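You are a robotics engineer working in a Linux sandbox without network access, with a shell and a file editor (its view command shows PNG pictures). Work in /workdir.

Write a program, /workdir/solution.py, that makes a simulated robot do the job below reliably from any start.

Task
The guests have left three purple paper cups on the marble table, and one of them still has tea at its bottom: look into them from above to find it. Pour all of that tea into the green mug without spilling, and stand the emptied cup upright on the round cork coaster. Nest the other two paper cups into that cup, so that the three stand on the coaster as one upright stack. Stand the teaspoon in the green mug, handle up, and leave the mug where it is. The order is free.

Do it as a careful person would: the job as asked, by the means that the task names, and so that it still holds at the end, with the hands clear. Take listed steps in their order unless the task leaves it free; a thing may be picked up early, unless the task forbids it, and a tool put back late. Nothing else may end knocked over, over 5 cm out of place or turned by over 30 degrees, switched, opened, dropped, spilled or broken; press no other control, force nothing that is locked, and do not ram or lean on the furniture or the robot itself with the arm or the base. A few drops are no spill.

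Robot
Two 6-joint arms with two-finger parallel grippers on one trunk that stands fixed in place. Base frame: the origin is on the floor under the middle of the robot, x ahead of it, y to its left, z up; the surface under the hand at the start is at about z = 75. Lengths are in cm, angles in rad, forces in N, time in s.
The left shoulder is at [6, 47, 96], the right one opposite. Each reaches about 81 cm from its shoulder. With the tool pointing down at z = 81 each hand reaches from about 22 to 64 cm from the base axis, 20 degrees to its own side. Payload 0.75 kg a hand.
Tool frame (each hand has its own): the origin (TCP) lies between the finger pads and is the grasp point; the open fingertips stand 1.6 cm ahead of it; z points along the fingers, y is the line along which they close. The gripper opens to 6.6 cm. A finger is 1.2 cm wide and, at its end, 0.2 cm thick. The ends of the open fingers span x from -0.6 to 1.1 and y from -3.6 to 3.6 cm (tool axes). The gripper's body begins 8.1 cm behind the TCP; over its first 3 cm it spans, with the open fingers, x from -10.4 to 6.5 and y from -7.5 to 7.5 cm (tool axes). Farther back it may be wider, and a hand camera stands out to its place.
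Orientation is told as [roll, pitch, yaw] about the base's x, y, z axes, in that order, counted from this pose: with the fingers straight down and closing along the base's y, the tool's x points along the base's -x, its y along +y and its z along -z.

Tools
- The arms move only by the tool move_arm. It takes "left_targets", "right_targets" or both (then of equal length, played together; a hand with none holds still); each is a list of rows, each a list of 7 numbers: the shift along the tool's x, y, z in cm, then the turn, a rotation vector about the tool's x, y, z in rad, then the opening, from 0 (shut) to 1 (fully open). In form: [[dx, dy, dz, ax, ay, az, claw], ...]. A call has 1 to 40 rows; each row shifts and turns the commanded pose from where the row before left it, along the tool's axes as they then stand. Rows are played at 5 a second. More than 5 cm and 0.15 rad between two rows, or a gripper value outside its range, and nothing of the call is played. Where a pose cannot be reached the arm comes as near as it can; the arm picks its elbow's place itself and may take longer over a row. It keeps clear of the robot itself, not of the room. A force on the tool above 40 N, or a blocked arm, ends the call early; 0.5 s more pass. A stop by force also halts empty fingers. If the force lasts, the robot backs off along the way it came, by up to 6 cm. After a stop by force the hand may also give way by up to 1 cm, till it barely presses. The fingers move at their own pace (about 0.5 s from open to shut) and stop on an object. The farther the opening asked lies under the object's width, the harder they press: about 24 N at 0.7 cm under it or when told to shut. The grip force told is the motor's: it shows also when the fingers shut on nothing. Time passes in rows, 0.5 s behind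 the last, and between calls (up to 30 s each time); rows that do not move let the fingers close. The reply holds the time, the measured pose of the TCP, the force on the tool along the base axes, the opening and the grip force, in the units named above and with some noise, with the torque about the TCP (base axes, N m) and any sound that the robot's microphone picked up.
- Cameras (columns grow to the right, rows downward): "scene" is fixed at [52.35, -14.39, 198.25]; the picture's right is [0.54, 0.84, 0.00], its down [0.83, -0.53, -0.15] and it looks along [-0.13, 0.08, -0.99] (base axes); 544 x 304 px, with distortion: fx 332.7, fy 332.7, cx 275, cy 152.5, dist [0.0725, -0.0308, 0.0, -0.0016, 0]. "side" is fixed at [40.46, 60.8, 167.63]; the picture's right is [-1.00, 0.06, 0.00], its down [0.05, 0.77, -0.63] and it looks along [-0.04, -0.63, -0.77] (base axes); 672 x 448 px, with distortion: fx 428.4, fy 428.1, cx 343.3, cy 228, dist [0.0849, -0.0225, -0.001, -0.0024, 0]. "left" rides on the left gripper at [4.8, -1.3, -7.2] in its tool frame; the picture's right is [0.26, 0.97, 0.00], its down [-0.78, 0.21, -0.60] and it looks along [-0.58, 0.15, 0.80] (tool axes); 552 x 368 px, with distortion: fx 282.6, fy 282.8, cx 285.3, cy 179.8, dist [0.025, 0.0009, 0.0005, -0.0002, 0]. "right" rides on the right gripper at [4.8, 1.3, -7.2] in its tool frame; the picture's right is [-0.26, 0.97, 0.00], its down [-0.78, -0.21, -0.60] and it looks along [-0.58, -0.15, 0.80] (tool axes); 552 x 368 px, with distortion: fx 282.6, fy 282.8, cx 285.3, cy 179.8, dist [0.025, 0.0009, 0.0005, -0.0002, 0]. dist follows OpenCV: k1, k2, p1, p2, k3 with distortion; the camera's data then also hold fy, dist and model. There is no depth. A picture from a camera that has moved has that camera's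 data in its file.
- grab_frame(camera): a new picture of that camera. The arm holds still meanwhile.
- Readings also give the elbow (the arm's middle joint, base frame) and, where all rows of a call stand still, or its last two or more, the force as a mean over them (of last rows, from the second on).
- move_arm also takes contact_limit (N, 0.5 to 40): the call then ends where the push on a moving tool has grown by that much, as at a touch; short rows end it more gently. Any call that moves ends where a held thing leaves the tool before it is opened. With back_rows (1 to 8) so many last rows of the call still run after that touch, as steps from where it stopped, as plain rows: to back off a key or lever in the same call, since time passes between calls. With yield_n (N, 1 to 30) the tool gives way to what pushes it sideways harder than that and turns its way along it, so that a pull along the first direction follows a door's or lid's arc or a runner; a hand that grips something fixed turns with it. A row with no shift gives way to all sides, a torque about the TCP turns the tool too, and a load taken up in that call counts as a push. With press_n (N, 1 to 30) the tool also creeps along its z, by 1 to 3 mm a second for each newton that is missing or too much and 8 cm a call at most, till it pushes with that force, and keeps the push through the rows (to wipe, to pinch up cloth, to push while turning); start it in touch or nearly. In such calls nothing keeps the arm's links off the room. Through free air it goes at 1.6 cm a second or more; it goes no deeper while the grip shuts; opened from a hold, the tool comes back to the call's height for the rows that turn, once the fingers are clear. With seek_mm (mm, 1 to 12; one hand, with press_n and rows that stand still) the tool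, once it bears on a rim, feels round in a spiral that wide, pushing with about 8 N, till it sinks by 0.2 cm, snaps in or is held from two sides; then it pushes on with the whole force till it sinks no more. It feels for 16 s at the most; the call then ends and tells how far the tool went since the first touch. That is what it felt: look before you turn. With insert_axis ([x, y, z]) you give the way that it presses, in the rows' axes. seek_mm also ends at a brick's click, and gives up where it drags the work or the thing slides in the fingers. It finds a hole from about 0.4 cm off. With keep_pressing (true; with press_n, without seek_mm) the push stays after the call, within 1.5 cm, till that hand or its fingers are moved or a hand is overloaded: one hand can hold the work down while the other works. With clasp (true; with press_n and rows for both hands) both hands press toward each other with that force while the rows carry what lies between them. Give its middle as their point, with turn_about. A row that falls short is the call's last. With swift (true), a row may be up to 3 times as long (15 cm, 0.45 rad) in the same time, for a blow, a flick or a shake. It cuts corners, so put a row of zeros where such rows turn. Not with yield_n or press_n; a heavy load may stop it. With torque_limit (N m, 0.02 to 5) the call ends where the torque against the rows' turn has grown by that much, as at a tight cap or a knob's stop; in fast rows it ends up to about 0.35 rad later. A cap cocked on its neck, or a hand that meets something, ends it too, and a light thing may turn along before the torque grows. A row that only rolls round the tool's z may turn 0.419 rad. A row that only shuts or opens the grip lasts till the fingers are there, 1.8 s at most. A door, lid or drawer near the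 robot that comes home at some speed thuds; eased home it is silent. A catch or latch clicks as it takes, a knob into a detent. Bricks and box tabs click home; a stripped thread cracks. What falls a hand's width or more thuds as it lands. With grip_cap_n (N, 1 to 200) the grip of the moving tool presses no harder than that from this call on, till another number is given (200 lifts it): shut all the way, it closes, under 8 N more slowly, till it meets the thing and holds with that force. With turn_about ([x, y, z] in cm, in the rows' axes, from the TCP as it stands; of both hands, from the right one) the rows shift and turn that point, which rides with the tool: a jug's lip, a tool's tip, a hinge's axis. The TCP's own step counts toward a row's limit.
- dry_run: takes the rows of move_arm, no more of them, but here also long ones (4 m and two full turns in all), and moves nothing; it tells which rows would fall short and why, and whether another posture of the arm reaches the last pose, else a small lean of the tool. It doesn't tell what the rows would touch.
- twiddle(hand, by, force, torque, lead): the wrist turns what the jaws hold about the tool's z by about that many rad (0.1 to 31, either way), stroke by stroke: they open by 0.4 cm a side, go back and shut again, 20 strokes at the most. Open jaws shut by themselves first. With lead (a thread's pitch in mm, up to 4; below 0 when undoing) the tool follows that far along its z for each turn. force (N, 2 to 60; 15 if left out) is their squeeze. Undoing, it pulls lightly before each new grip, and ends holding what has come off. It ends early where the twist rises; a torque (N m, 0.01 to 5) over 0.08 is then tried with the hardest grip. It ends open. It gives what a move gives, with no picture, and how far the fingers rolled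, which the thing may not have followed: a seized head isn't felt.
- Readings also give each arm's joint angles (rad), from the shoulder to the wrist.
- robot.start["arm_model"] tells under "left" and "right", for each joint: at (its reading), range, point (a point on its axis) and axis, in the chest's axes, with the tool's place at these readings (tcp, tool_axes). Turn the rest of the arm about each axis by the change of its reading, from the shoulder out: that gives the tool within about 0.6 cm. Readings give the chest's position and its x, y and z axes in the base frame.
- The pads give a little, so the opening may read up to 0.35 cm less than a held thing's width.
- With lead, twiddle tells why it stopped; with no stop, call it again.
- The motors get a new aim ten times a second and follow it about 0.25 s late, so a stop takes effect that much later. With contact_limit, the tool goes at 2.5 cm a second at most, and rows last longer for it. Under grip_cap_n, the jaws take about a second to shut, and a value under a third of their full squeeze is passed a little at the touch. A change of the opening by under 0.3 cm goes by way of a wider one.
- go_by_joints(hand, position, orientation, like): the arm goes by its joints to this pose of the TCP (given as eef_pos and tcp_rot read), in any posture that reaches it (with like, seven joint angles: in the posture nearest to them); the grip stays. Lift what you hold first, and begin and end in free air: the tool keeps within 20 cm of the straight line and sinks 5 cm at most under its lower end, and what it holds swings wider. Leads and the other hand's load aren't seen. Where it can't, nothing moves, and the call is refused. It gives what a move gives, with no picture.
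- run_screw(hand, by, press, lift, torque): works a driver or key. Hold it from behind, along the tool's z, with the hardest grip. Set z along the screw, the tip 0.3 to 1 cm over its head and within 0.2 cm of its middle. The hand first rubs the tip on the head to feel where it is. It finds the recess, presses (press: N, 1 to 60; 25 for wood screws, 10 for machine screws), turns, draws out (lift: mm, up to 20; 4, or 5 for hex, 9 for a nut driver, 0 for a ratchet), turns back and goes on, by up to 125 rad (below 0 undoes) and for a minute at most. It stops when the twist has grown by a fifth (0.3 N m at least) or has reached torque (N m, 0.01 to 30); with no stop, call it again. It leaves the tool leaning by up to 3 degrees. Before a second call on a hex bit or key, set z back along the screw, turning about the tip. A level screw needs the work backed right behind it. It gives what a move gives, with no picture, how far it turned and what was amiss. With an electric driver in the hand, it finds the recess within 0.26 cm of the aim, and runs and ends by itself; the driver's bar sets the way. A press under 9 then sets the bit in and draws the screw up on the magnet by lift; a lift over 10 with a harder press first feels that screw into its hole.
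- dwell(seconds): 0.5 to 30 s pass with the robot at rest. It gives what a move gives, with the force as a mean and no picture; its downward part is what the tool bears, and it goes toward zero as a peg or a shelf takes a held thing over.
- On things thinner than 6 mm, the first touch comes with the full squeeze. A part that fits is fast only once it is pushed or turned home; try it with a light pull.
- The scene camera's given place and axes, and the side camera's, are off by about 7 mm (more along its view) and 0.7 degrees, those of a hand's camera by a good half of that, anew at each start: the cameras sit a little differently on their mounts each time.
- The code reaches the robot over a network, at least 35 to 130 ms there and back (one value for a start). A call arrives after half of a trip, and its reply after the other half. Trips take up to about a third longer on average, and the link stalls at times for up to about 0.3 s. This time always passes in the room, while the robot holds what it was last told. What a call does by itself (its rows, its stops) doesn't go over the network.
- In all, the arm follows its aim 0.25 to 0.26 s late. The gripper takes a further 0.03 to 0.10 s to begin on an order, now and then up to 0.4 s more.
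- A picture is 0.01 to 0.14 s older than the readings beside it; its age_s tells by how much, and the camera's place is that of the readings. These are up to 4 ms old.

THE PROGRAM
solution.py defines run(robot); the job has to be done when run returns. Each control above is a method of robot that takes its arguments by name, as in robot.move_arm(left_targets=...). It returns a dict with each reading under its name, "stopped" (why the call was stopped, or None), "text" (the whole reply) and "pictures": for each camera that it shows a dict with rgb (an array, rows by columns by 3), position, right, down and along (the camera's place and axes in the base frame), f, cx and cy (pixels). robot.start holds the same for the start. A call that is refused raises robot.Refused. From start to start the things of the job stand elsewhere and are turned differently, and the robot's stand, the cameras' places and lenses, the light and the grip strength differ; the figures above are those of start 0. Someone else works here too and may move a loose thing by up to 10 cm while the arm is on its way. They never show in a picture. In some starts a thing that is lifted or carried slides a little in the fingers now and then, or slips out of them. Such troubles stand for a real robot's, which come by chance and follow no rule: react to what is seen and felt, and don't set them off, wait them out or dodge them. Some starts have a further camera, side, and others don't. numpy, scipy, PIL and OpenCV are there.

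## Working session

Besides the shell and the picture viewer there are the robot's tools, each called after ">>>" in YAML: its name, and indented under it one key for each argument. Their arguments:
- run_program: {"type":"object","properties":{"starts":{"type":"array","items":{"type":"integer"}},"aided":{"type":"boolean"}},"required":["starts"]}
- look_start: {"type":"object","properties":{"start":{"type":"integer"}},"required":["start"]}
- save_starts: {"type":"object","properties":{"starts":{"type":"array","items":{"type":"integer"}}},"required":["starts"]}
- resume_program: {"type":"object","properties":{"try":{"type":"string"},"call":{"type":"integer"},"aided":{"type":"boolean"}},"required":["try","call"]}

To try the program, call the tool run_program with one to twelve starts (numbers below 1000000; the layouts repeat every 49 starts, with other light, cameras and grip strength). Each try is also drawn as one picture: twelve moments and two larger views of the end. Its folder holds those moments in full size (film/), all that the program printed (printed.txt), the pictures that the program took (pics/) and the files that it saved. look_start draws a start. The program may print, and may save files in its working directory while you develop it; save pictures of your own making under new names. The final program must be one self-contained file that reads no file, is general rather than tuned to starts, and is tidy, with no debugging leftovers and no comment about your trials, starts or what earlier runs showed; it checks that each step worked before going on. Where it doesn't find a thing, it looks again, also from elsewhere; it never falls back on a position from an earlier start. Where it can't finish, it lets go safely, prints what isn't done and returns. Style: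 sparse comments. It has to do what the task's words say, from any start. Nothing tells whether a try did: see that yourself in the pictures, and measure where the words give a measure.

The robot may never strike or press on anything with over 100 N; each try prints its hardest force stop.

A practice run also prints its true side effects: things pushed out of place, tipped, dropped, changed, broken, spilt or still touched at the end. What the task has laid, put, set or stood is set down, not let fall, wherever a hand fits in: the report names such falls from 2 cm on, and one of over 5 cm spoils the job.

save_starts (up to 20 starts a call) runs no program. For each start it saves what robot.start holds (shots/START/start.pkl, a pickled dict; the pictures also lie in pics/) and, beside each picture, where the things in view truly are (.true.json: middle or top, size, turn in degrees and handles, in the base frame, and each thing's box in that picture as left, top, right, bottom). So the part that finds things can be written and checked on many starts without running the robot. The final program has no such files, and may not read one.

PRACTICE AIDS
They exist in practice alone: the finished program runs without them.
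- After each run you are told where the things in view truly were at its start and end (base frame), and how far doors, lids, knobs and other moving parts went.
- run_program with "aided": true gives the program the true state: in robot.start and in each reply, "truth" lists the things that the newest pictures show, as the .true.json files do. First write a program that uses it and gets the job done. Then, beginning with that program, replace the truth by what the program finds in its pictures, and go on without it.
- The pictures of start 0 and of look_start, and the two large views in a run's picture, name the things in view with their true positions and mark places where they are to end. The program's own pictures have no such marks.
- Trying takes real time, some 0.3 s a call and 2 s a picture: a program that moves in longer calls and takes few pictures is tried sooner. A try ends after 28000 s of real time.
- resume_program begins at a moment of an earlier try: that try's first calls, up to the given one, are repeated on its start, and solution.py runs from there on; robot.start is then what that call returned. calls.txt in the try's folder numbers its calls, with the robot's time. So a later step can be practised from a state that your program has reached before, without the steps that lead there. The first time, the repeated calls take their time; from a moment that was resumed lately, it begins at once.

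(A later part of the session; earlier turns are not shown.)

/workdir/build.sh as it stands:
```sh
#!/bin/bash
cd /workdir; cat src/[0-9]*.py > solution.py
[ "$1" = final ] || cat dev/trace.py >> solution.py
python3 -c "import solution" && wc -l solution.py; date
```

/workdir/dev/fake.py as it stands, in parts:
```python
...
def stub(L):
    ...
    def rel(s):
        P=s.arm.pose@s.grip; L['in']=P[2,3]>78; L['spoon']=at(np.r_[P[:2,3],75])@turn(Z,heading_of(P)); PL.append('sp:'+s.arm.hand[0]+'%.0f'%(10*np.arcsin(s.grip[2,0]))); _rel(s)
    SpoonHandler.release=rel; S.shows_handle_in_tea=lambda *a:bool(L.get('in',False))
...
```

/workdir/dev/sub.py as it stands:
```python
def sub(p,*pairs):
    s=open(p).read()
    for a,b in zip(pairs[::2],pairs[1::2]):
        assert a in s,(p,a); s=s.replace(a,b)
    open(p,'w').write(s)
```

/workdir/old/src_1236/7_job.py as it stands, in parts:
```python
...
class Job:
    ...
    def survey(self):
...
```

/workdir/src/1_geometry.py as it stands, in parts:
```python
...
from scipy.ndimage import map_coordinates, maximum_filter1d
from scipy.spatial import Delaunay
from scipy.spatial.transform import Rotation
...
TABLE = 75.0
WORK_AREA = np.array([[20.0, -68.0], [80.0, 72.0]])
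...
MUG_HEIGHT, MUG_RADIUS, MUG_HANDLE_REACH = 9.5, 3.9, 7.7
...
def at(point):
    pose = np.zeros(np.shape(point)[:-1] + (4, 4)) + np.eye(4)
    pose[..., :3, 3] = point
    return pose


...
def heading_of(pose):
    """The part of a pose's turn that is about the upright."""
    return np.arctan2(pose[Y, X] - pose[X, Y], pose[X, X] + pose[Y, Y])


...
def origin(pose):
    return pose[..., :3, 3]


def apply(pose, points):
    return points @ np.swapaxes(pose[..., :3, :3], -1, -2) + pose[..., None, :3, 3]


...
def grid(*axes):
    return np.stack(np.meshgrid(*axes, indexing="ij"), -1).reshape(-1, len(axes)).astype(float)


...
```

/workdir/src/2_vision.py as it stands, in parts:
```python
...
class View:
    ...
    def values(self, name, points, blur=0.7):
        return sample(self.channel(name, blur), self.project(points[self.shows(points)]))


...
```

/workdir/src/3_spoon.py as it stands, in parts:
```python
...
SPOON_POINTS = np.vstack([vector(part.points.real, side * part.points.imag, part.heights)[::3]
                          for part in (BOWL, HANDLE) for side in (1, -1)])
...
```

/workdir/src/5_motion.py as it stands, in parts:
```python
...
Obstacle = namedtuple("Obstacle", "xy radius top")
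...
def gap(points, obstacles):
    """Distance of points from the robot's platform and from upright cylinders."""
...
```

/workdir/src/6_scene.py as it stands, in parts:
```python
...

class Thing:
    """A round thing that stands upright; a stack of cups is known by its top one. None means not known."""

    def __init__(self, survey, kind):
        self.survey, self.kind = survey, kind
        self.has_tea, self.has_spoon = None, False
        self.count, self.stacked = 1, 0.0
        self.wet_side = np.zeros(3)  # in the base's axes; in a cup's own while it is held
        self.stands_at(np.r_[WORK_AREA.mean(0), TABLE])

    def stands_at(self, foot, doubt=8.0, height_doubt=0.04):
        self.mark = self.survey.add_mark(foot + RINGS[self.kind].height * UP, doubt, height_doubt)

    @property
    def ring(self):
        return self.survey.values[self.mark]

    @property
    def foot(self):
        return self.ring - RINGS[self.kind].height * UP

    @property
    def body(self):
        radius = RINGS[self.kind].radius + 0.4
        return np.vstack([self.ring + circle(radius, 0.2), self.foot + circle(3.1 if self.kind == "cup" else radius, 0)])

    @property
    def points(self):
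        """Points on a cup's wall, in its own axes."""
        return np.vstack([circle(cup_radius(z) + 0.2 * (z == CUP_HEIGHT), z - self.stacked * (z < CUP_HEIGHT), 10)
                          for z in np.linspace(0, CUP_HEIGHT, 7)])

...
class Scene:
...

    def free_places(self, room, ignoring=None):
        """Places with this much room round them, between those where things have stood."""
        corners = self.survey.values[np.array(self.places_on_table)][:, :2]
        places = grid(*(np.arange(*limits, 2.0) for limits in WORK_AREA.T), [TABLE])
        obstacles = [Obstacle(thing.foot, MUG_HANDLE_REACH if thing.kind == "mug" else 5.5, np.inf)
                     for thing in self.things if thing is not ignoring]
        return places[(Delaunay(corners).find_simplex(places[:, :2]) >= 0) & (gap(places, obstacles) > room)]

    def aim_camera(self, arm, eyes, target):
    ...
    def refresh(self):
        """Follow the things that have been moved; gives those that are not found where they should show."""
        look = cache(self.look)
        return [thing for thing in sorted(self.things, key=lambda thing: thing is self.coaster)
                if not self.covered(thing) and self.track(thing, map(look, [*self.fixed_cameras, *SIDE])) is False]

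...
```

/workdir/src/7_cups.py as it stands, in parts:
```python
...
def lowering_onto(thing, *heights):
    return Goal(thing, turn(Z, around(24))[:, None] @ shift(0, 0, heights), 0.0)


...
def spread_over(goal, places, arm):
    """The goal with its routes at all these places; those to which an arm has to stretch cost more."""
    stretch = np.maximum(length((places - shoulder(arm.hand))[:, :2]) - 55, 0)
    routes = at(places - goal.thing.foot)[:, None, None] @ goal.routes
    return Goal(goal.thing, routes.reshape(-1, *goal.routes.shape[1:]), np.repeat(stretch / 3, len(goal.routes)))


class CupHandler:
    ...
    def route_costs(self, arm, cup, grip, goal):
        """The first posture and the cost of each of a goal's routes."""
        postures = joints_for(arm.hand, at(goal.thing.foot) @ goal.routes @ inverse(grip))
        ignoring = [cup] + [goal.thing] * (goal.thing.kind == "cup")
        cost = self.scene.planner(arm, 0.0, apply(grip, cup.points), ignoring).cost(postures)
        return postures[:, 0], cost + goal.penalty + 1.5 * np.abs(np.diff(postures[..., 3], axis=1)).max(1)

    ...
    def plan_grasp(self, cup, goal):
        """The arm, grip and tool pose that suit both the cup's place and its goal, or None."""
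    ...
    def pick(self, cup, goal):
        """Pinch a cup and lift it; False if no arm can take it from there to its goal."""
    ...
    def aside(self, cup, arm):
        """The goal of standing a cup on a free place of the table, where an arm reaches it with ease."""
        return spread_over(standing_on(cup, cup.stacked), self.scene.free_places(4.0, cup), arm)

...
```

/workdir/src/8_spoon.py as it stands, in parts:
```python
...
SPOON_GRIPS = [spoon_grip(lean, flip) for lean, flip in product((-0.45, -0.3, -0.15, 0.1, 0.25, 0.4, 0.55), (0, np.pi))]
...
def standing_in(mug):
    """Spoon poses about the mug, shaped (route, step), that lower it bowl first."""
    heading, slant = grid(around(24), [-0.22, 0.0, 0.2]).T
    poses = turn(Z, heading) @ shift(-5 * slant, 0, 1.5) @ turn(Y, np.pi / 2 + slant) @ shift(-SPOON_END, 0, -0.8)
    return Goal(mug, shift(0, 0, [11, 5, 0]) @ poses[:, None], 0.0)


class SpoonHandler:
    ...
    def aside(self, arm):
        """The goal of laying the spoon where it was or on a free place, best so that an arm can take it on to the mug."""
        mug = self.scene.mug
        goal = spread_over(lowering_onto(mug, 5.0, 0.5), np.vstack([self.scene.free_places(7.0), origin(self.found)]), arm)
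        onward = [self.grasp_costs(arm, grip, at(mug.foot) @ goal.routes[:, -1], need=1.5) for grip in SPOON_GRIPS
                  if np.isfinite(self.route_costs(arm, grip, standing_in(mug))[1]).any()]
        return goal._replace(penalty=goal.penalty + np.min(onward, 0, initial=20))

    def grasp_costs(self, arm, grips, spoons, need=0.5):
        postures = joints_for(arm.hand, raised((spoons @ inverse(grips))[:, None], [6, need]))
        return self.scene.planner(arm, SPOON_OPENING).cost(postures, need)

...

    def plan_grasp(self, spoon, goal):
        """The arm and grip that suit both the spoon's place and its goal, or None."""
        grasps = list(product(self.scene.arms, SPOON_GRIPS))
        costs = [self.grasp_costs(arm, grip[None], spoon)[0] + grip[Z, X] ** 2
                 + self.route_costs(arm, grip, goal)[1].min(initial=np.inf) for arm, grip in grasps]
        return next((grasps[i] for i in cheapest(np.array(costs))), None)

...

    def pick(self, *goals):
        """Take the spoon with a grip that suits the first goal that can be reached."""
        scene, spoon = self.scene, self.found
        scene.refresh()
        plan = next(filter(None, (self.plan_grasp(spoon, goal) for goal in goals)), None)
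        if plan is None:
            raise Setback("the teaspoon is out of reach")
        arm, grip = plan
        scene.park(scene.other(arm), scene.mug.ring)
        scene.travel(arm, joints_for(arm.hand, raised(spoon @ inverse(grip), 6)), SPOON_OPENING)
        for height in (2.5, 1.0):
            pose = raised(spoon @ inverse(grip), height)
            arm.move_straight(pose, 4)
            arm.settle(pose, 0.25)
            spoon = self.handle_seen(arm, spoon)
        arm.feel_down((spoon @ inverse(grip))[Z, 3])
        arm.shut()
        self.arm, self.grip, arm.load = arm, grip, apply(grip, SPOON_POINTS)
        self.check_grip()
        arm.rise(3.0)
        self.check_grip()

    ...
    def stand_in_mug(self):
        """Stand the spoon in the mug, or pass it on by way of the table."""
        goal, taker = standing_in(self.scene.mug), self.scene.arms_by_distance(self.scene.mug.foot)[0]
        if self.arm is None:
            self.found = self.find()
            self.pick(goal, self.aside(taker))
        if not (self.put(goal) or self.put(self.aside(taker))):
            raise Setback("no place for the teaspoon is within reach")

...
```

View /workdir/v/e059.png

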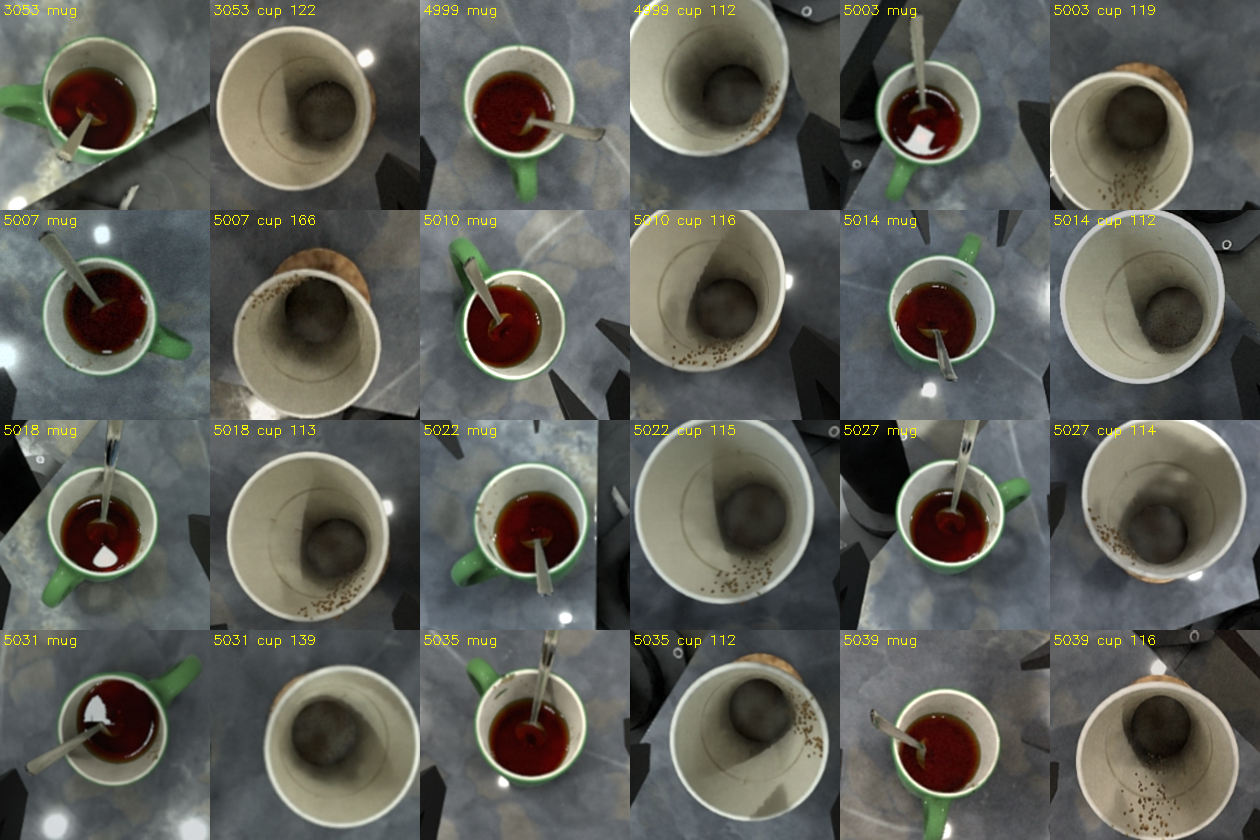

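>>> run_program:
  starts: [5049,5053,5057,5060,5064,5066,5068,5072,5074,5079,5081,5085]

```text
start 5049: the program ran to its end; ended at 373 s after 204 calls; force stops 0; side effects: none; picture: runs/060_start5049/film.png
truly, at the start (base frame, cm): used paper cup middle [31.3, 15.8, 82.7], turned -20.0 degrees; mug middle [36.0, 1.5, 79.7], turned -47.0 degrees; coaster top [34.1, 30.7, 75.6], turned 99.0 degrees; used paper cup middle [55.1, 31.1, 82.7], turned -1.0 degrees; used paper cup middle [42.2, 45.7, 82.7], turned 126.0 degrees; teaspoon middle [29.8, -45.3, 75.7], turned -100.0 degrees; mug green top [34.8, 2.8, 75.7], turned -47.0 degrees; coaster middle [34.1, 30.7, 75.3], turned 99.0 degrees
truly, at the end (base frame, cm): used paper cup middle [34.2, 30.8, 83.3], turned 8.0 degrees; mug middle [36.0, 1.5, 79.7], turned -47.0 degrees; used paper cup middle [34.2, 30.8, 84.8], turned 114.0 degrees; cup near top [34.2, 30.8, 76.5], turned 8.0 degrees; used paper cup middle [34.2, 30.8, 86.1], turned -12.0 degrees; cup right top [34.2, 30.8, 77.9], turned 114.0 degrees; teaspoon middle [33.9, 5.1, 82.3], turned -71.0 degrees; mug green top [34.8, 2.8, 75.7], turned -47.0 degrees; coaster middle [34.1, 30.7, 75.3], turned 99.0 degrees
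All done.

start 5053: the program ran to its end; ended at 428 s after 250 calls; force stops 0; side effects: none; picture: runs/060_start5053/film.png
truly, at the start (base frame, cm): used paper cup middle [39.9, 9.8, 82.7], turned -39.0 degrees; mug middle [44.1, -11.1, 79.7], turned -64.0 degrees; coaster top [33.3, 36.2, 75.6], turned -77.0 degrees; used paper cup middle [63.3, 29.0, 82.7], turned 94.0 degrees; used paper cup middle [45.5, 45.8, 82.7], turned -179.0 degrees; teaspoon middle [41.2, -39.9, 75.7], turned 179.0 degrees; mug green top [43.3, -9.5, 75.7], turned -64.0 degrees; coaster middle [33.3, 36.2, 75.3], turned -77.0 degrees
truly, at the end (base frame, cm): used paper cup middle [33.0, 36.0, 83.3], turned 7.0 degrees; mug middle [44.1, -11.1, 79.7], turned -64.0 degrees; coaster top [33.4, 36.3, 75.6], turned -77.0 degrees; used paper cup middle [33.0, 36.0, 84.6], turned 169.0 degrees; cup near top [33.0, 36.0, 76.5], turned 7.0 degrees; used paper cup middle [33.0, 36.0, 85.9], turned 61.0 degrees; cup right top [33.0, 36.0, 77.8], turned 169.0 degrees; teaspoon middle [42.1, -7.3, 82.2], turned -63.0 degrees; mug green top [43.3, -9.5, 75.7], turned -64.0 degrees; coaster middle [33.4, 36.3, 75.3], turned -77.0 degrees
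All done.

start 5057: the program ran to its end; ended at 415 s after 241 calls; force stops 0; side effects: none; picture: runs/060_start5057/film.png
truly, at the start (base frame, cm): used paper cup middle [44.8, 2.2, 82.7], turned -62.0 degrees; mug middle [38.5, -19.3, 79.7], turned -22.0 degrees; coaster top [45.8, 20.7, 75.6], turned -173.0 degrees; used paper cup middle [63.6, 22.2, 82.7], turned -85.0 degrees; used paper cup middle [47.4, 41.3, 82.7], turned 17.0 degrees; cup far top [63.6, 22.2, 75.9], turned -85.0 degrees; teaspoon middle [43.0, -46.1, 75.7], turned 128.0 degrees; mug green top [36.8, -18.6, 75.7], turned -22.0 degrees; coaster middle [45.8, 20.7, 75.3], turned -173.0 degrees
truly, at the end (base frame, cm): used paper cup middle [45.6, 20.7, 83.3], turned -30.0 degrees; mug middle [38.5, -19.3, 79.7], turned -22.0 degrees; coaster top [45.8, 20.7, 75.6], turned -173.0 degrees; used paper cup middle [45.6, 20.7, 84.7], turned -102.0 degrees; cup near top [45.6, 20.7, 76.5], turned -30.0 degrees; used paper cup middle [45.6, 20.7, 86.0], turned -12.0 degrees; cup far top [45.6, 20.7, 77.8], turned -102.0 degrees; teaspoon middle [38.5, -20.5, 82.3], turned 133.0 degrees; mug green top [36.8, -18.6, 75.7], turned -22.0 degrees
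All done.

start 5060: the program ran to its end; ended at 481 s after 259 calls; force stops 0; side effects: none; picture: runs/060_start5060/film.png
truly, at the start (base frame, cm): used paper cup middle [43.4, 7.5, 82.7], turned 30.0 degrees; mug middle [48.8, -7.9, 79.7], turned 35.0 degrees; coaster top [45.4, 21.6, 75.6], turned -2.0 degrees; used paper cup middle [63.9, 18.2, 82.7], turned -7.0 degrees; used paper cup middle [48.4, 41.9, 82.7], turned 126.0 degrees; cup far top [63.9, 18.2, 75.9], turned -7.0 degrees; teaspoon middle [44.9, -46.1, 75.7], turned -79.0 degrees; mug green top [47.3, -8.9, 75.7], turned 35.0 degrees; coaster middle [45.4, 21.6, 75.3], turned -2.0 degrees
truly, at the end (base frame, cm): used paper cup middle [45.4, 21.7, 83.3], turned 45.0 degrees; mug middle [48.8, -7.9, 79.7], turned 35.0 degrees; coaster top [45.4, 21.6, 75.6], turned -2.0 degrees; used paper cup middle [45.4, 21.7, 84.6], turned -9.0 degrees; cup near top [45.4, 21.7, 76.5], turned 45.0 degrees; used paper cup middle [45.4, 21.7, 86.1], turned 97.0 degrees; cup far top [45.4, 21.7, 77.8], turned -9.0 degrees; teaspoon middle [46.5, -6.5, 82.3], turned -75.0 degrees; mug green top [47.3, -8.9, 75.7], turned 35.0 degrees
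Setback: the right arm stopped early: stopped in row 10 (right hand): the held thing left the tool; the commanded pose is now the measured one
All done.

start 5064: the program ran to its end; ended at 397 s after 195 calls; force stops 0; side effects: none; picture: runs/060_start5064/film.png
truly, at the start (base frame, cm): used paper cup middle [37.9, 20.6, 82.7], turned 35.0 degrees; mug middle [39.2, -5.0, 79.7], turned 27.0 degrees; coaster top [33.7, 37.2, 75.6], turned 158.0 degrees; used paper cup middle [60.2, 34.2, 82.7], turned 22.0 degrees; used paper cup middle [45.2, 56.2, 82.7], turned -179.0 degrees; cup far top [60.2, 34.2, 75.9], turned 22.0 degrees; teaspoon middle [41.4, -40.4, 75.7], turned 176.0 degrees; mug green top [37.6, -5.8, 75.7], turned 27.0 degrees; coaster middle [33.7, 37.2, 75.3], turned 158.0 degrees
truly, at the end (base frame, cm): used paper cup middle [33.7, 37.0, 83.3], turned 110.0 degrees; mug middle [39.2, -5.0, 79.7], turned 27.0 degrees; coaster top [33.7, 37.2, 75.6], turned 158.0 degrees; used paper cup middle [33.7, 37.0, 85.0], turned 150.0 degrees; cup near top [33.7, 37.0, 76.5], turned 110.0 degrees; used paper cup middle [33.7, 37.0, 86.7], turned 38.0 degrees; cup right top [33.7, 37.0, 78.2], turned 150.0 degrees; teaspoon middle [36.0, -4.0, 82.2], turned -52.0 degrees; mug green top [37.6, -5.8, 75.7], turned 27.0 degrees; coaster middle [33.7, 37.2, 75.3], turned 158.0 degrees
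All done.

start 5066: the program ran to its end; ended at 2167 s after 935 calls; force stops 0; side effects: spoon was dropped, not set down; picture: runs/060_start5066/film.png
truly, at the start (base frame, cm): used paper cup middle [50.2, 3.1, 82.7], turned -148.0 degrees; mug middle [42.2, -18.0, 79.7], turned 101.0 degrees; coaster top [39.1, 32.5, 75.6], turned -144.0 degrees; used paper cup middle [59.9, 26.3, 82.7], turned -161.0 degrees; used paper cup middle [55.6, 42.2, 82.7], turned -18.0 degrees; cup far top [59.9, 26.3, 75.9], turned -161.0 degrees; teaspoon middle [51.2, -52.7, 75.7], turned -177.0 degrees; mug green top [42.5, -19.8, 75.7], turned 101.0 degrees; coaster middle [39.1, 32.5, 75.3], turned -144.0 degrees
truly, at the end (base frame, cm): used paper cup middle [38.5, 32.2, 83.3], turned -106.0 degrees; mug middle [42.2, -18.0, 79.7], turned 101.0 degrees; coaster top [39.1, 32.5, 75.6], turned -144.0 degrees; used paper cup middle [38.5, 32.2, 84.7], turned -34.0 degrees; cup near top [38.5, 32.2, 76.5], turned -106.0 degrees; used paper cup middle [38.5, 32.2, 86.0], turned -160.0 degrees; cup right top [38.5, 32.2, 77.8], turned -34.0 degrees; mug green top [42.5, -19.8, 75.7], turned 101.0 degrees; coaster middle [39.1, 32.5, 75.3], turned -144.0 degrees
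Setback: the teaspoon is not found
Setback: the teaspoon is not found
Setback: the teaspoon is not found
Setback: the teaspoon is not found
Setback: the teaspoon is not found
Setback: the teaspoon is not found
Setback: the teaspoon is not found
Setback: the teaspoon is not found
Setback: the teaspoon is not found
Not done: standing the teaspoon in the mug

start 5068: the program ran to its end; ended at 473 s after 265 calls; force stops 0; side effects: none; picture: runs/060_start5068/film.png
truly, at the start (base frame, cm): used paper cup middle [30.7, 1.0, 82.7], turned -61.0 degrees; mug middle [34.9, -24.8, 79.7], turned 133.0 degrees; coaster top [34.0, 20.9, 75.6], turned -159.0 degrees; used paper cup middle [48.9, 14.8, 82.7], turned 15.0 degrees; cup near top [30.7, 1.0, 75.9], turned -61.0 degrees; used paper cup middle [35.6, 39.8, 82.7], turned -35.0 degrees; cup far top [48.9, 14.8, 75.9], turned 15.0 degrees; teaspoon middle [30.5, -41.7, 75.7], turned -90.0 degrees; coaster middle [34.0, 20.9, 75.3], turned -159.0 degrees
truly, at the end (base frame, cm): used paper cup middle [34.9, 20.0, 83.3], turned -25.0 degrees; mug middle [34.9, -24.8, 79.7], turned 133.0 degrees; coaster top [34.0, 20.9, 75.6], turned -159.0 degrees; used paper cup middle [34.9, 20.0, 84.6], turned 29.0 degrees; cup near top [34.9, 20.0, 76.5], turned -25.0 degrees; used paper cup middle [34.9, 20.0, 85.9], turned -79.0 degrees; cup far top [34.9, 20.0, 77.7], turned 29.0 degrees; teaspoon middle [35.1, -24.3, 82.0], turned -63.0 degrees
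All done.

start 5072: the program ran to its end; ended at 395 s after 207 calls; force stops 0; side effects: none; picture: runs/060_start5072/film.png
truly, at the start (base frame, cm): used paper cup middle [40.4, 23.8, 82.7], turned 39.0 degrees; mug middle [47.6, 6.8, 79.7], turned 75.0 degrees; coaster top [33.9, 39.4, 75.6], turned -112.0 degrees; used paper cup middle [59.2, 33.8, 82.7], turned 21.0 degrees; used paper cup middle [47.6, 56.5, 82.7], turned -88.0 degrees; cup far top [59.2, 33.8, 75.9], turned 21.0 degrees; teaspoon middle [34.5, -47.5, 75.7], turned 105.0 degrees; mug green top [47.1, 5.1, 75.7], turned 75.0 degrees; coaster middle [33.9, 39.4, 75.3], turned -112.0 degrees
truly, at the end (base frame, cm): used paper cup middle [34.5, 39.5, 83.3], turned 102.0 degrees; mug middle [47.6, 6.8, 79.7], turned 75.0 degrees; coaster top [33.9, 39.4, 75.6], turned -112.0 degrees; used paper cup middle [34.5, 39.5, 84.7], turned -78.0 degrees; cup near top [34.5, 39.5, 76.5], turned 102.0 degrees; used paper cup middle [34.5, 39.5, 86.0], turned 66.0 degrees; cup right top [34.5, 39.5, 77.8], turned -78.0 degrees; teaspoon middle [49.5, 5.8, 82.3], turned -162.0 degrees; mug green top [47.1, 5.1, 75.7], turned 75.0 degrees; coaster middle [33.9, 39.4, 75.3], turned -112.0 degrees
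All done.

start 5074: the program ran to its end; ended at 420 s after 231 calls; force stops 0; side effects: none; picture: runs/060_start5074/film.png
truly, at the start (base frame, cm): used paper cup middle [31.0, 9.5, 82.7], turned 68.0 degrees; mug middle [45.6, -4.4, 79.7], turned -42.0 degrees; coaster top [28.3, 25.6, 75.6], turned -64.0 degrees; used paper cup middle [52.0, 11.4, 82.7], turned 104.0 degrees; cup near top [31.0, 9.5, 75.9], turned 68.0 degrees; used paper cup middle [42.9, 36.9, 82.7], turned -57.0 degrees; cup far top [52.0, 11.4, 75.9], turned 104.0 degrees; teaspoon middle [39.0, -41.1, 75.7], turned 25.0 degrees; mug green top [44.3, -3.2, 75.7], turned -42.0 degrees; coaster middle [28.3, 25.6, 75.3], turned -64.0 degrees
truly, at the end (base frame, cm): used paper cup middle [28.5, 25.8, 83.3], turned 78.0 degrees; mug middle [45.6, -4.4, 79.7], turned -42.0 degrees; coaster top [28.3, 25.6, 75.6], turned -64.0 degrees; used paper cup middle [28.5, 25.8, 85.1], turned -71.0 degrees; cup near top [28.5, 25.8, 76.5], turned 78.0 degrees; used paper cup middle [28.5, 25.8, 86.4], turned 91.0 degrees; cup right top [28.5, 25.8, 78.2], turned -71.0 degrees; teaspoon middle [46.1, -2.8, 81.9], turned -167.0 degrees; mug green top [44.3, -3.2, 75.7], turned -42.0 degrees
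All done.

start 5079: the program ran to its end; ended at 489 s after 272 calls; force stops 0; side effects: none; picture: runs/060_start5079/film.png
truly, at the start (base frame, cm): used paper cup middle [31.8, 1.8, 82.7], turned -76.0 degrees; mug middle [41.8, -19.9, 79.7], turned 42.0 degrees; coaster top [42.2, 18.6, 75.6], turned 177.0 degrees; used paper cup middle [56.1, 9.4, 82.7], turned 42.0 degrees; cup near top [31.8, 1.8, 75.9], turned -76.0 degrees; used paper cup middle [34.4, 31.5, 82.7], turned 12.0 degrees; cup far top [56.1, 9.4, 75.9], turned 42.0 degrees; teaspoon middle [27.7, -50.8, 75.7], turned -12.0 degrees; mug green top [40.5, -21.1, 75.7], turned 42.0 degrees; coaster middle [42.2, 18.6, 75.3], turned 177.0 degrees
truly, at the end (base frame, cm): used paper cup middle [41.7, 18.0, 83.3], turned -45.0 degrees; mug middle [41.8, -19.9, 79.7], turned 42.0 degrees; coaster top [42.2, 18.6, 75.6], turned 177.0 degrees; used paper cup middle [41.7, 18.0, 85.1], turned -16.0 degrees; cup near top [41.7, 18.0, 76.5], turned -45.0 degrees; used paper cup middle [41.7, 18.0, 86.5], turned 38.0 degrees; cup right top [41.7, 18.0, 78.3], turned -16.0 degrees; teaspoon middle [39.4, -19.3, 82.0], turned -62.0 degrees; mug green top [40.5, -21.1, 75.7], turned 42.0 degrees
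All done.

start 5081: the program ran to its end; ended at 364 s after 195 calls; force stops 0; side effects: none; picture: runs/060_start5081/film.png
truly, at the start (base frame, cm): used paper cup middle [27.3, 18.9, 82.7], turned -162.0 degrees; mug middle [41.7, -7.8, 79.7], turned 81.0 degrees; coaster top [33.1, 33.8, 75.6], turned 60.0 degrees; used paper cup middle [54.2, 30.7, 82.7], turned 69.0 degrees; used paper cup middle [39.5, 49.9, 82.7], turned -122.0 degrees; teaspoon middle [35.8, -29.7, 75.7], turned -37.0 degrees; mug green top [41.4, -9.6, 75.7], turned 81.0 degrees; coaster middle [33.1, 33.8, 75.3], turned 60.0 degrees
truly, at the end (base frame, cm): used paper cup middle [33.2, 33.7, 83.3], turned -100.0 degrees; mug middle [41.7, -7.8, 79.7], turned 81.0 degrees; coaster top [33.1, 33.8, 75.6], turned 60.0 degrees; used paper cup middle [33.2, 33.7, 84.7], turned -136.0 degrees; cup near top [33.2, 33.7, 76.5], turned -100.0 degrees; used paper cup middle [33.2, 33.7, 86.4], turned 66.0 degrees; cup right top [33.2, 33.7, 77.8], turned -136.0 degrees; teaspoon middle [40.8, -7.1, 82.3], turned -77.0 degrees; mug green top [41.4, -9.6, 75.7], turned 81.0 degrees; coaster middle [33.1, 33.8, 75.3], turned 60.0 degrees
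All done.

start 5085: the program ran to its end; ended at 398 s after 207 calls; force stops 0; side effects: none; picture: runs/060_start5085/film.png
truly, at the start (base frame, cm): used paper cup middle [32.0, 19.4, 82.7], turned -90.0 degrees; mug middle [32.8, 6.8, 79.7], turned -107.0 degrees; coaster top [29.0, 30.4, 75.6], turned -90.0 degrees; used paper cup middle [59.1, 28.0, 82.7], turned -60.0 degrees; used paper cup middle [43.5, 42.4, 82.7], turned -135.0 degrees; cup far top [59.1, 28.0, 75.9], turned -60.0 degrees; teaspoon middle [33.6, -49.7, 75.7], turned 92.0 degrees; mug green top [33.3, 8.5, 75.7], turned -107.0 degrees; coaster middle [29.0, 30.4, 75.3], turned -90.0 degrees
truly, at the end (base frame, cm): used paper cup middle [28.8, 30.4, 83.3], turned -58.0 degrees; mug middle [32.8, 6.8, 79.7], turned -107.0 degrees; coaster top [29.0, 30.4, 75.6], turned -90.0 degrees; used paper cup middle [28.8, 30.4, 84.7], turned -166.0 degrees; cup near top [28.8, 30.4, 76.5], turned -58.0 degrees; used paper cup middle [28.8, 30.4, 86.0], turned -58.0 degrees; cup right top [28.8, 30.4, 77.8], turned -166.0 degrees; teaspoon middle [35.1, 9.4, 82.0], turned -150.0 degrees; mug green top [33.3, 8.5, 75.7], turned -107.0 degrees; coaster middle [29.0, 30.4, 75.3], turned -90.0 degrees
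All done.
```

View /workdir/runs/060_start5066/film.png

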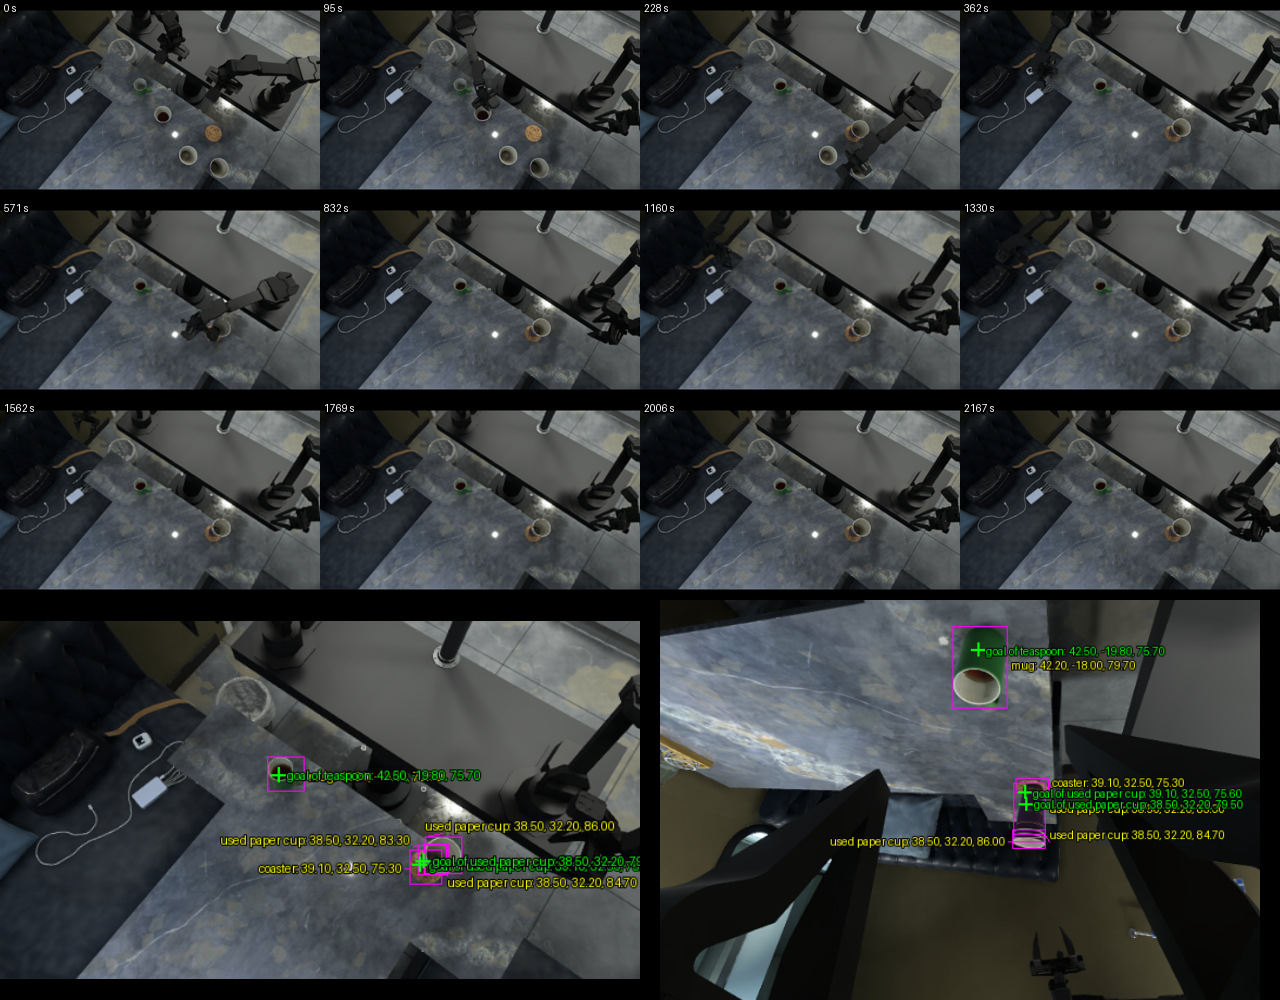

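```bash
cd /workdir; sed -n '165,260p' runs/060_start5066/calls.txt | cut -c1-60 | paste - - - | column -t -s$'\t'; cat dev/pv.py
```

```text
import sys,glob,cv2,numpy as np
run,out=sys.argv[1:3]; ims=[]
for n in sys.argv[3:]:
    f=glob.glob(f'{run}/pics/{int(n):03d}_*.png')[0]; im=cv2.imread(f)
    im=cv2.resize(im,(460,int(460*im.shape[0]/im.shape[1])),interpolation=cv2.INTER_AREA); im=cv2.copyMakeBorder(im,0,310-im.shape[0],0,0,0)
    cv2.putText(im,f.split('/')[-1],(3,14),0,0.5,(0,255,255),1); ims.append(im)
while len(ims)%3: ims.append(ims[0]*0)
cv2.imwrite(out,np.vstack([np.hstack(ims[i:i+3]) for i in range(0,len(ims),3)]))bash: column: command not found
```

```bash
cd /workdir && awk '{print}' runs/060_start5066/calls.txt | sed -n '178,232p' | cut -c1-50 | paste - - -; ls runs/060_start5066/pics/*.png | xargs -n1 basename | awk -F_ '$1>178 && $1<235' | tr '\n' ' '
```

```text
178 306.9 s move_arm	179 310.2 s move_arm	180 310.2 s grab_frame
181 315.0 s move_arm	182 317.3 s move_arm	183 319.7 s move_arm
184 319.8 s grab_frame	185 321.6 s grab_frame	186 327.1 s move_arm
187 327.1 s grab_frame	188 331.4 s move_arm	189 331.5 s grab_frame
190 333.6 s grab_frame	191 339.3 s move_arm	192 341.3 s move_arm
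193 342.7 s move_arm	194 342.8 s grab_frame	195 344.2 s move_arm
196 344.3 s grab_frame	197 345.5 s move_arm	198 346.7 s move_arm
199 347.9 s move_arm	200 349.1 s move_arm	201 350.2 s move_arm
202 351.1 s move_arm	203 351.8 s move_arm	204 352.6 s move_arm
205 353.4 s move_arm	206 354.2 s move_arm	207 356.8 s move_arm
208 358.7 s move_arm	209 358.8 s grab_frame	210 359.1 s grab_frame
211 361.4 s move_arm	212 361.5 s grab_frame	213 361.6 s grab_frame
214 362.8 s move_arm	215 364.2 s move_arm	216 366.4 s move_arm
217 367.8 s move_arm	218 371.0 s move_arm	219 373.9 s move_arm
220 375.9 s move_arm	221 377.3 s move_arm	222 380.4 s move_arm
223 380.4 s grab_frame	224 384.8 s move_arm	225 391.0 s move_arm
226 391.1 s grab_frame	227 397.4 s move_arm	228 400.3 s move_arm
229 400.4 s grab_frame	230 403.3 s move_arm	231 404.8 s move_arm
232 404.8 s grab_frame		
179_left.png 182_left.png 188_left.png 191_left.png 192_scene.png 194_left.png 195_left.png 196_scene.png 199_left.png 200_left.png 201_scene.png 211_left.png 215_scene.png 216_side.png 218_right.png 220_right.png 221_scene.png 225_right.png 227_right.png 
```

```bash
cd /workdir && head -c 600 runs/060_start5066/pics/227_right.json; echo; ls runs/060_start5066/pics/*.png | xargs -n1 basename | awk -F_ '$1>226 && $1<290' | tr '\n' ' '; grep grab_frame runs/060_start5066/calls.txt | awk '$2>300 && $2<410 {printf "%s@%s ",$1,$2}'; echo;  grep -c grab_frame runs/060_start5066/calls.txt; ls runs/060_start5066/pics/*.png | wc -l; head -5 runs/060_start5066/calls.txt
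```

```text
{"position": [51.38, -51.61, 85.42], "right": [0.1628, 0.9832, -0.0833], "down": [0.9235, -0.122, 0.3636], "along": [0.3473, -0.1362, -0.9278], "f": 282.6, "cx": 285.3, "cy": 179.8, "fy": 282.8, "dist": [0.025, 0.0009, 0.0005, -0.0002, 0], "model": "radial", "age_s": 0.028}
227_right.png 241_scene.png 242_scene.png 244_right.png 245_scene.png 255_right.png 259_right.png 262_right.png 265_scene.png 266_side.png 268_left.png 271_right.png 273_right.png 276_right.png 279_right.png 281_right.png 286_left.png 289_right.png 180@310.2 184@319.8 185@321.6 187@327.1 189@331.5 190@333.6 194@342.8 196@344.3 209@358.8 210@359.1 212@361.5 213@361.6 223@380.4 226@391.1 229@400.4 232@404.8 233@406.8 
389
393
1 4.3 s move_arm
2 10.2 s move_arm
3 10.2 s grab_frame
4 11.4 s grab_frame
5 13.3 s move_arm
```

```bash
cd /workdir && python3 dev/pv.py runs/060_start5066 v/p5066.png 220 225 227 241 244 245 255 259 262
```

```text
(no output)
```

View /workdir/v/p5066.png

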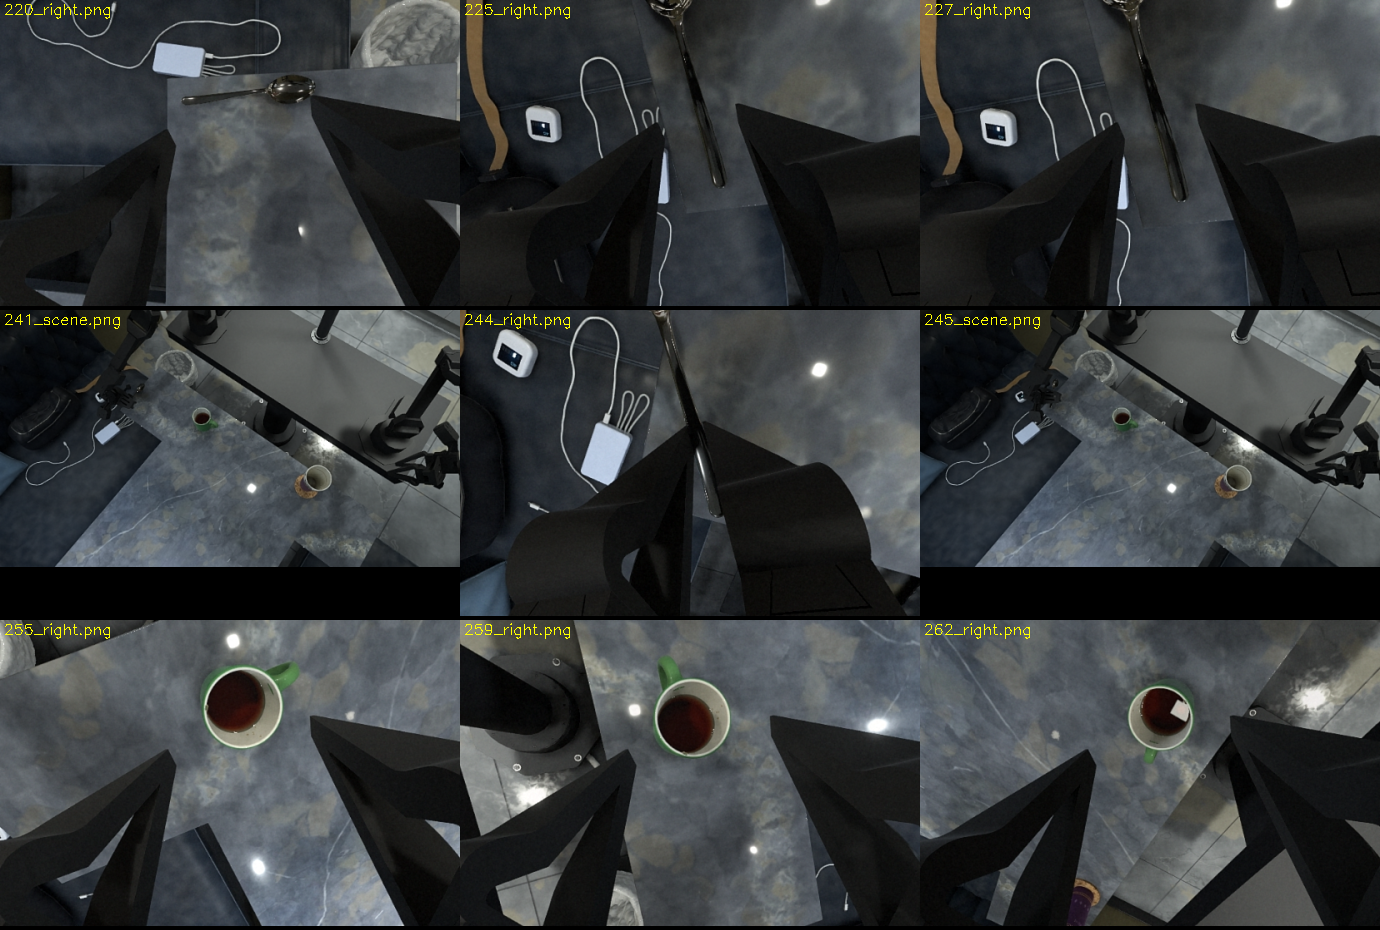

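```bash
cd /workdir && python3 - <<'E'
import sys; sys.path.insert(0,'dev')
from sub import sub
sub('src/1_geometry.py','from scipy.spatial import Delaunay','from scipy.spatial import ConvexHull')
sub('src/6_scene.py',
'''    def free_places(self, room, ignoring=None):
        """Places with this much room round them, between those where things have stood."""
        corners = self.survey.values[np.array(self.places_on_table)][:, :2]
        places = grid(*(np.arange(*limits, 2.0) for limits in WORK_AREA.T), [TABLE])
        obstacles = [Obstacle(thing.foot, MUG_HANDLE_REACH if thing.kind == "mug" else 5.5, np.inf)
                     for thing in self.things if thing is not ignoring]
        return places[(Delaunay(corners).find_simplex(places[:, :2]) >= 0) & (gap(places, obstacles) > room)]
''','''    @property
    def known_table(self):
        """Points where things have stood; the table is taken to reach no farther than between them."""
        return self.survey.values[np.array(self.places_on_table)]

    def free_places(self, table, room, ignoring=None):
        places = grid(*(np.arange(*limits, 2.0) for limits in WORK_AREA.T), [TABLE])
        obstacles = [Obstacle(thing.foot, MUG_HANDLE_REACH if thing.kind == "mug" else 5.5, np.inf)
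                     for thing in self.things if thing is not ignoring]
        return places[(overhang(places, table) < 0) & (gap(places, obstacles) > room)]
''',
'''class Thing:
''','''def overhang(points, corners):
    """How far points lie outside the area between the corners, seen from above."""
    edges = ConvexHull(corners[:, :2]).equations
    return (points[..., :2] @ edges[:, :2].T + edges[:, 2]).max(-1)


class Thing:
''')
sub('src/7_cups.py','self.scene.free_places(4.0, cup), arm)','self.scene.free_places(self.scene.known_table, 4.0, cup), arm)')
sub('src/8_spoon.py',
'''        """The goal of laying the spoon where it was or on a free place, best so that an arm can take it on to the mug."""
        mug = self.scene.mug
        goal = spread_over(lowering_onto(mug, 5.0, 0.5), np.vstack([self.scene.free_places(7.0), origin(self.found)]), arm)
        onward = [self.grasp_costs(arm, grip, at(mug.foot) @ goal.routes[:, -1], need=1.5) for grip in SPOON_GRIPS
                  if np.isfinite(self.route_costs(arm, grip, standing_in(mug))[1]).any()]
        return goal._replace(penalty=goal.penalty + np.min(onward, 0, initial=20))
''','''        """The goal of laying the spoon well inside the table, best so that an arm can take it on to the mug."""
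        scene, mug = self.scene, self.scene.mug
        table = np.vstack([scene.known_table, apply(self.found, SPOON_POINTS)])
        goal = spread_over(lowering_onto(mug, 5.0, 0.5), np.vstack([scene.free_places(table, 7.0), origin(self.found)]), arm)
        poses = at(mug.foot) @ goal.routes[:, -1]
        risk = 2 * np.maximum(overhang(apply(poses, SPOON_POINTS), table).max(1) + 2, 0)
        onward = [self.grasp_costs(arm, grip, poses, need=1.5) for grip in SPOON_GRIPS
                  if np.isfinite(self.route_costs(arm, grip, standing_in(mug))[1]).any()]
        return goal._replace(penalty=goal.penalty + risk + np.min(onward, 0, initial=20))
''',
'''    def plan_grasp(self, spoon, goal):
''','''    def plan_grasp(self, goal):
''',
'self.grasp_costs(arm, grip[None], spoon)[0]','self.grasp_costs(arm, grip[None], self.found)[0]',
'''    def pick(self, *goals):
        """Take the spoon with a grip that suits the first goal that can be reached."""
        scene, spoon = self.scene, self.found
        scene.refresh()
        plan = next(filter(None, (self.plan_grasp(spoon, goal) for goal in goals)), None)
''','''    def pick(self, goal, taker):
        """Take the spoon with a grip that suits the goal, or else so that it can be laid ready for the taker."""
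        scene, spoon = self.scene, self.found
        scene.refresh()
        plan = self.plan_grasp(goal) or self.plan_grasp(self.aside(taker))
''',
'self.pick(goal, self.aside(taker))','self.pick(goal, taker)')
sub('dev/fake.py',"""PL.append('sp:'+s.arm.hand[0]+'%.0f'%(10*np.arcsin(s.grip[2,0])));""","""PL.append('sp:'+s.arm.hand[0]+'%.0f'%(10*np.arcsin(s.grip[2,0]))+('' if L['in'] else ' %s %.0f->%s %.0f over %.1f'%(s.found[:2,3].round(),np.degrees(heading_of(s.found)),P[:2,3].round(),np.degrees(heading_of(P)),overhang(apply(P,SPOON_POINTS),np.vstack([s.scene.known_table,apply(s.found,SPOON_POINTS)])).max())));""")
E
./build.sh final; export OMP_NUM_THREADS=1; (python3 dev/fake.py $(seq 0 21) > /tmp/f1.txt &  python3 dev/fake.py $(seq 22 43) > /tmp/f2.txt; wait); cat /tmp/f1.txt /tmp/f2.txt | grep -c "All done"; cat /tmp/f1.txt /tmp/f2.txt | grep "over\|Setb"
```

```text
1791 solution.py
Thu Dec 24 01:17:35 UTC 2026
20
19 All done. mu:r5 co:l0 cu:l0 cu:l0 sp:r3 [ 51. -53.] -177->[ 52. -38.] -120 over -2.8 sp:r4 sim 374 calls 125 cpu 12 [50.2  3.1] [ 43. -20.]Traceback (most recent call last):
  File "/workdir/dev/fake.py", line 75, in <module>
    L=layout(i%100); PL.clear(); i<100 or jiggle(L,i); stub(L); r=Fake(i%100); t=time.time()
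                                                                  ~~~~^^^^^^^
  File "/workdir/dev/fake.py", line 30, in __init__
    s.start=pickle.load(open(f'/workdir/shots/{i}/start.pkl','rb')); s.r={k:v for k,v in s.start.items() if k!='pictures'}
                        ~~~~^^^^^^^^^^^^^^^^^^^^^^^^^^^^^^^^^^^^^^
FileNotFoundError: [Errno 2] No such file or directory: '/workdir/shots/22/start.pkl'
Traceback (most recent call last):
  File "/workdir/dev/fake.py", line 75, in <module>
    L=layout(i%100); PL.clear(); i<100 or jiggle(L,i); stub(L); r=Fake(i%100); t=time.time()
                                                                  ~~~~^^^^^^^
  File "/workdir/dev/fake.py", line 30, in __init__
    s.start=pickle.load(open(f'/workdir/shots/{i}/start.pkl','rb')); s.r={k:v for k,v in s.start.items() if k!='pictures'}
                        ~~~~^^^^^^^^^^^^^^^^^^^^^^^^^^^^^^^^^^^^^^
FileNotFoundError: [Errno 2] No such file or directory: '/workdir/shots/20/start.pkl'
```

```bash
cd /workdir && export OMP_NUM_THREADS=1; S=$(ls shots | awk '$1<100' | sort -n); A=$(for s in $S; do echo $((s+100)); done | head -40); B=$(for s in $S; do echo $((s+200)); done | tail -40);  (timeout 560 python3 dev/fake.py $A > /tmp/f1.txt &  timeout 560 python3 dev/fake.py $B > /tmp/f2.txt; wait); cat /tmp/f1.txt /tmp/f2.txt | wc -l;  cat /tmp/f1.txt /tmp/f2.txt | grep -c "All done"; cat /tmp/f1.txt /tmp/f2.txt | grep "over\|Setb" | cut -c1-220
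```

```text
80
80
118 All done. mu:r5 cu:l0 cu:l0 sp:r-4 [ 28. -53.] 13->[ 34. -32.] 105 over -2.3 sp:r4 sim 370 calls 113 cpu 14 [37.35072525 13.56479608] [ 44. -13.]
183 All done. mu:l2 cu:l0 cu:l0 sp:r-3 [ 27. -29.] 22->[ 28. -20.] 105 over -2.8 sp:r6 sim 374 calls 115 cpu 12 [35.11608528 19.17553563] [37. -7.]
```

```bash
cd /workdir && ./build.sh && echo '_NOSIDE=lambda st:False' >> solution.py
```

```text
1897 solution.py
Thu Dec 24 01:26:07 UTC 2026
```

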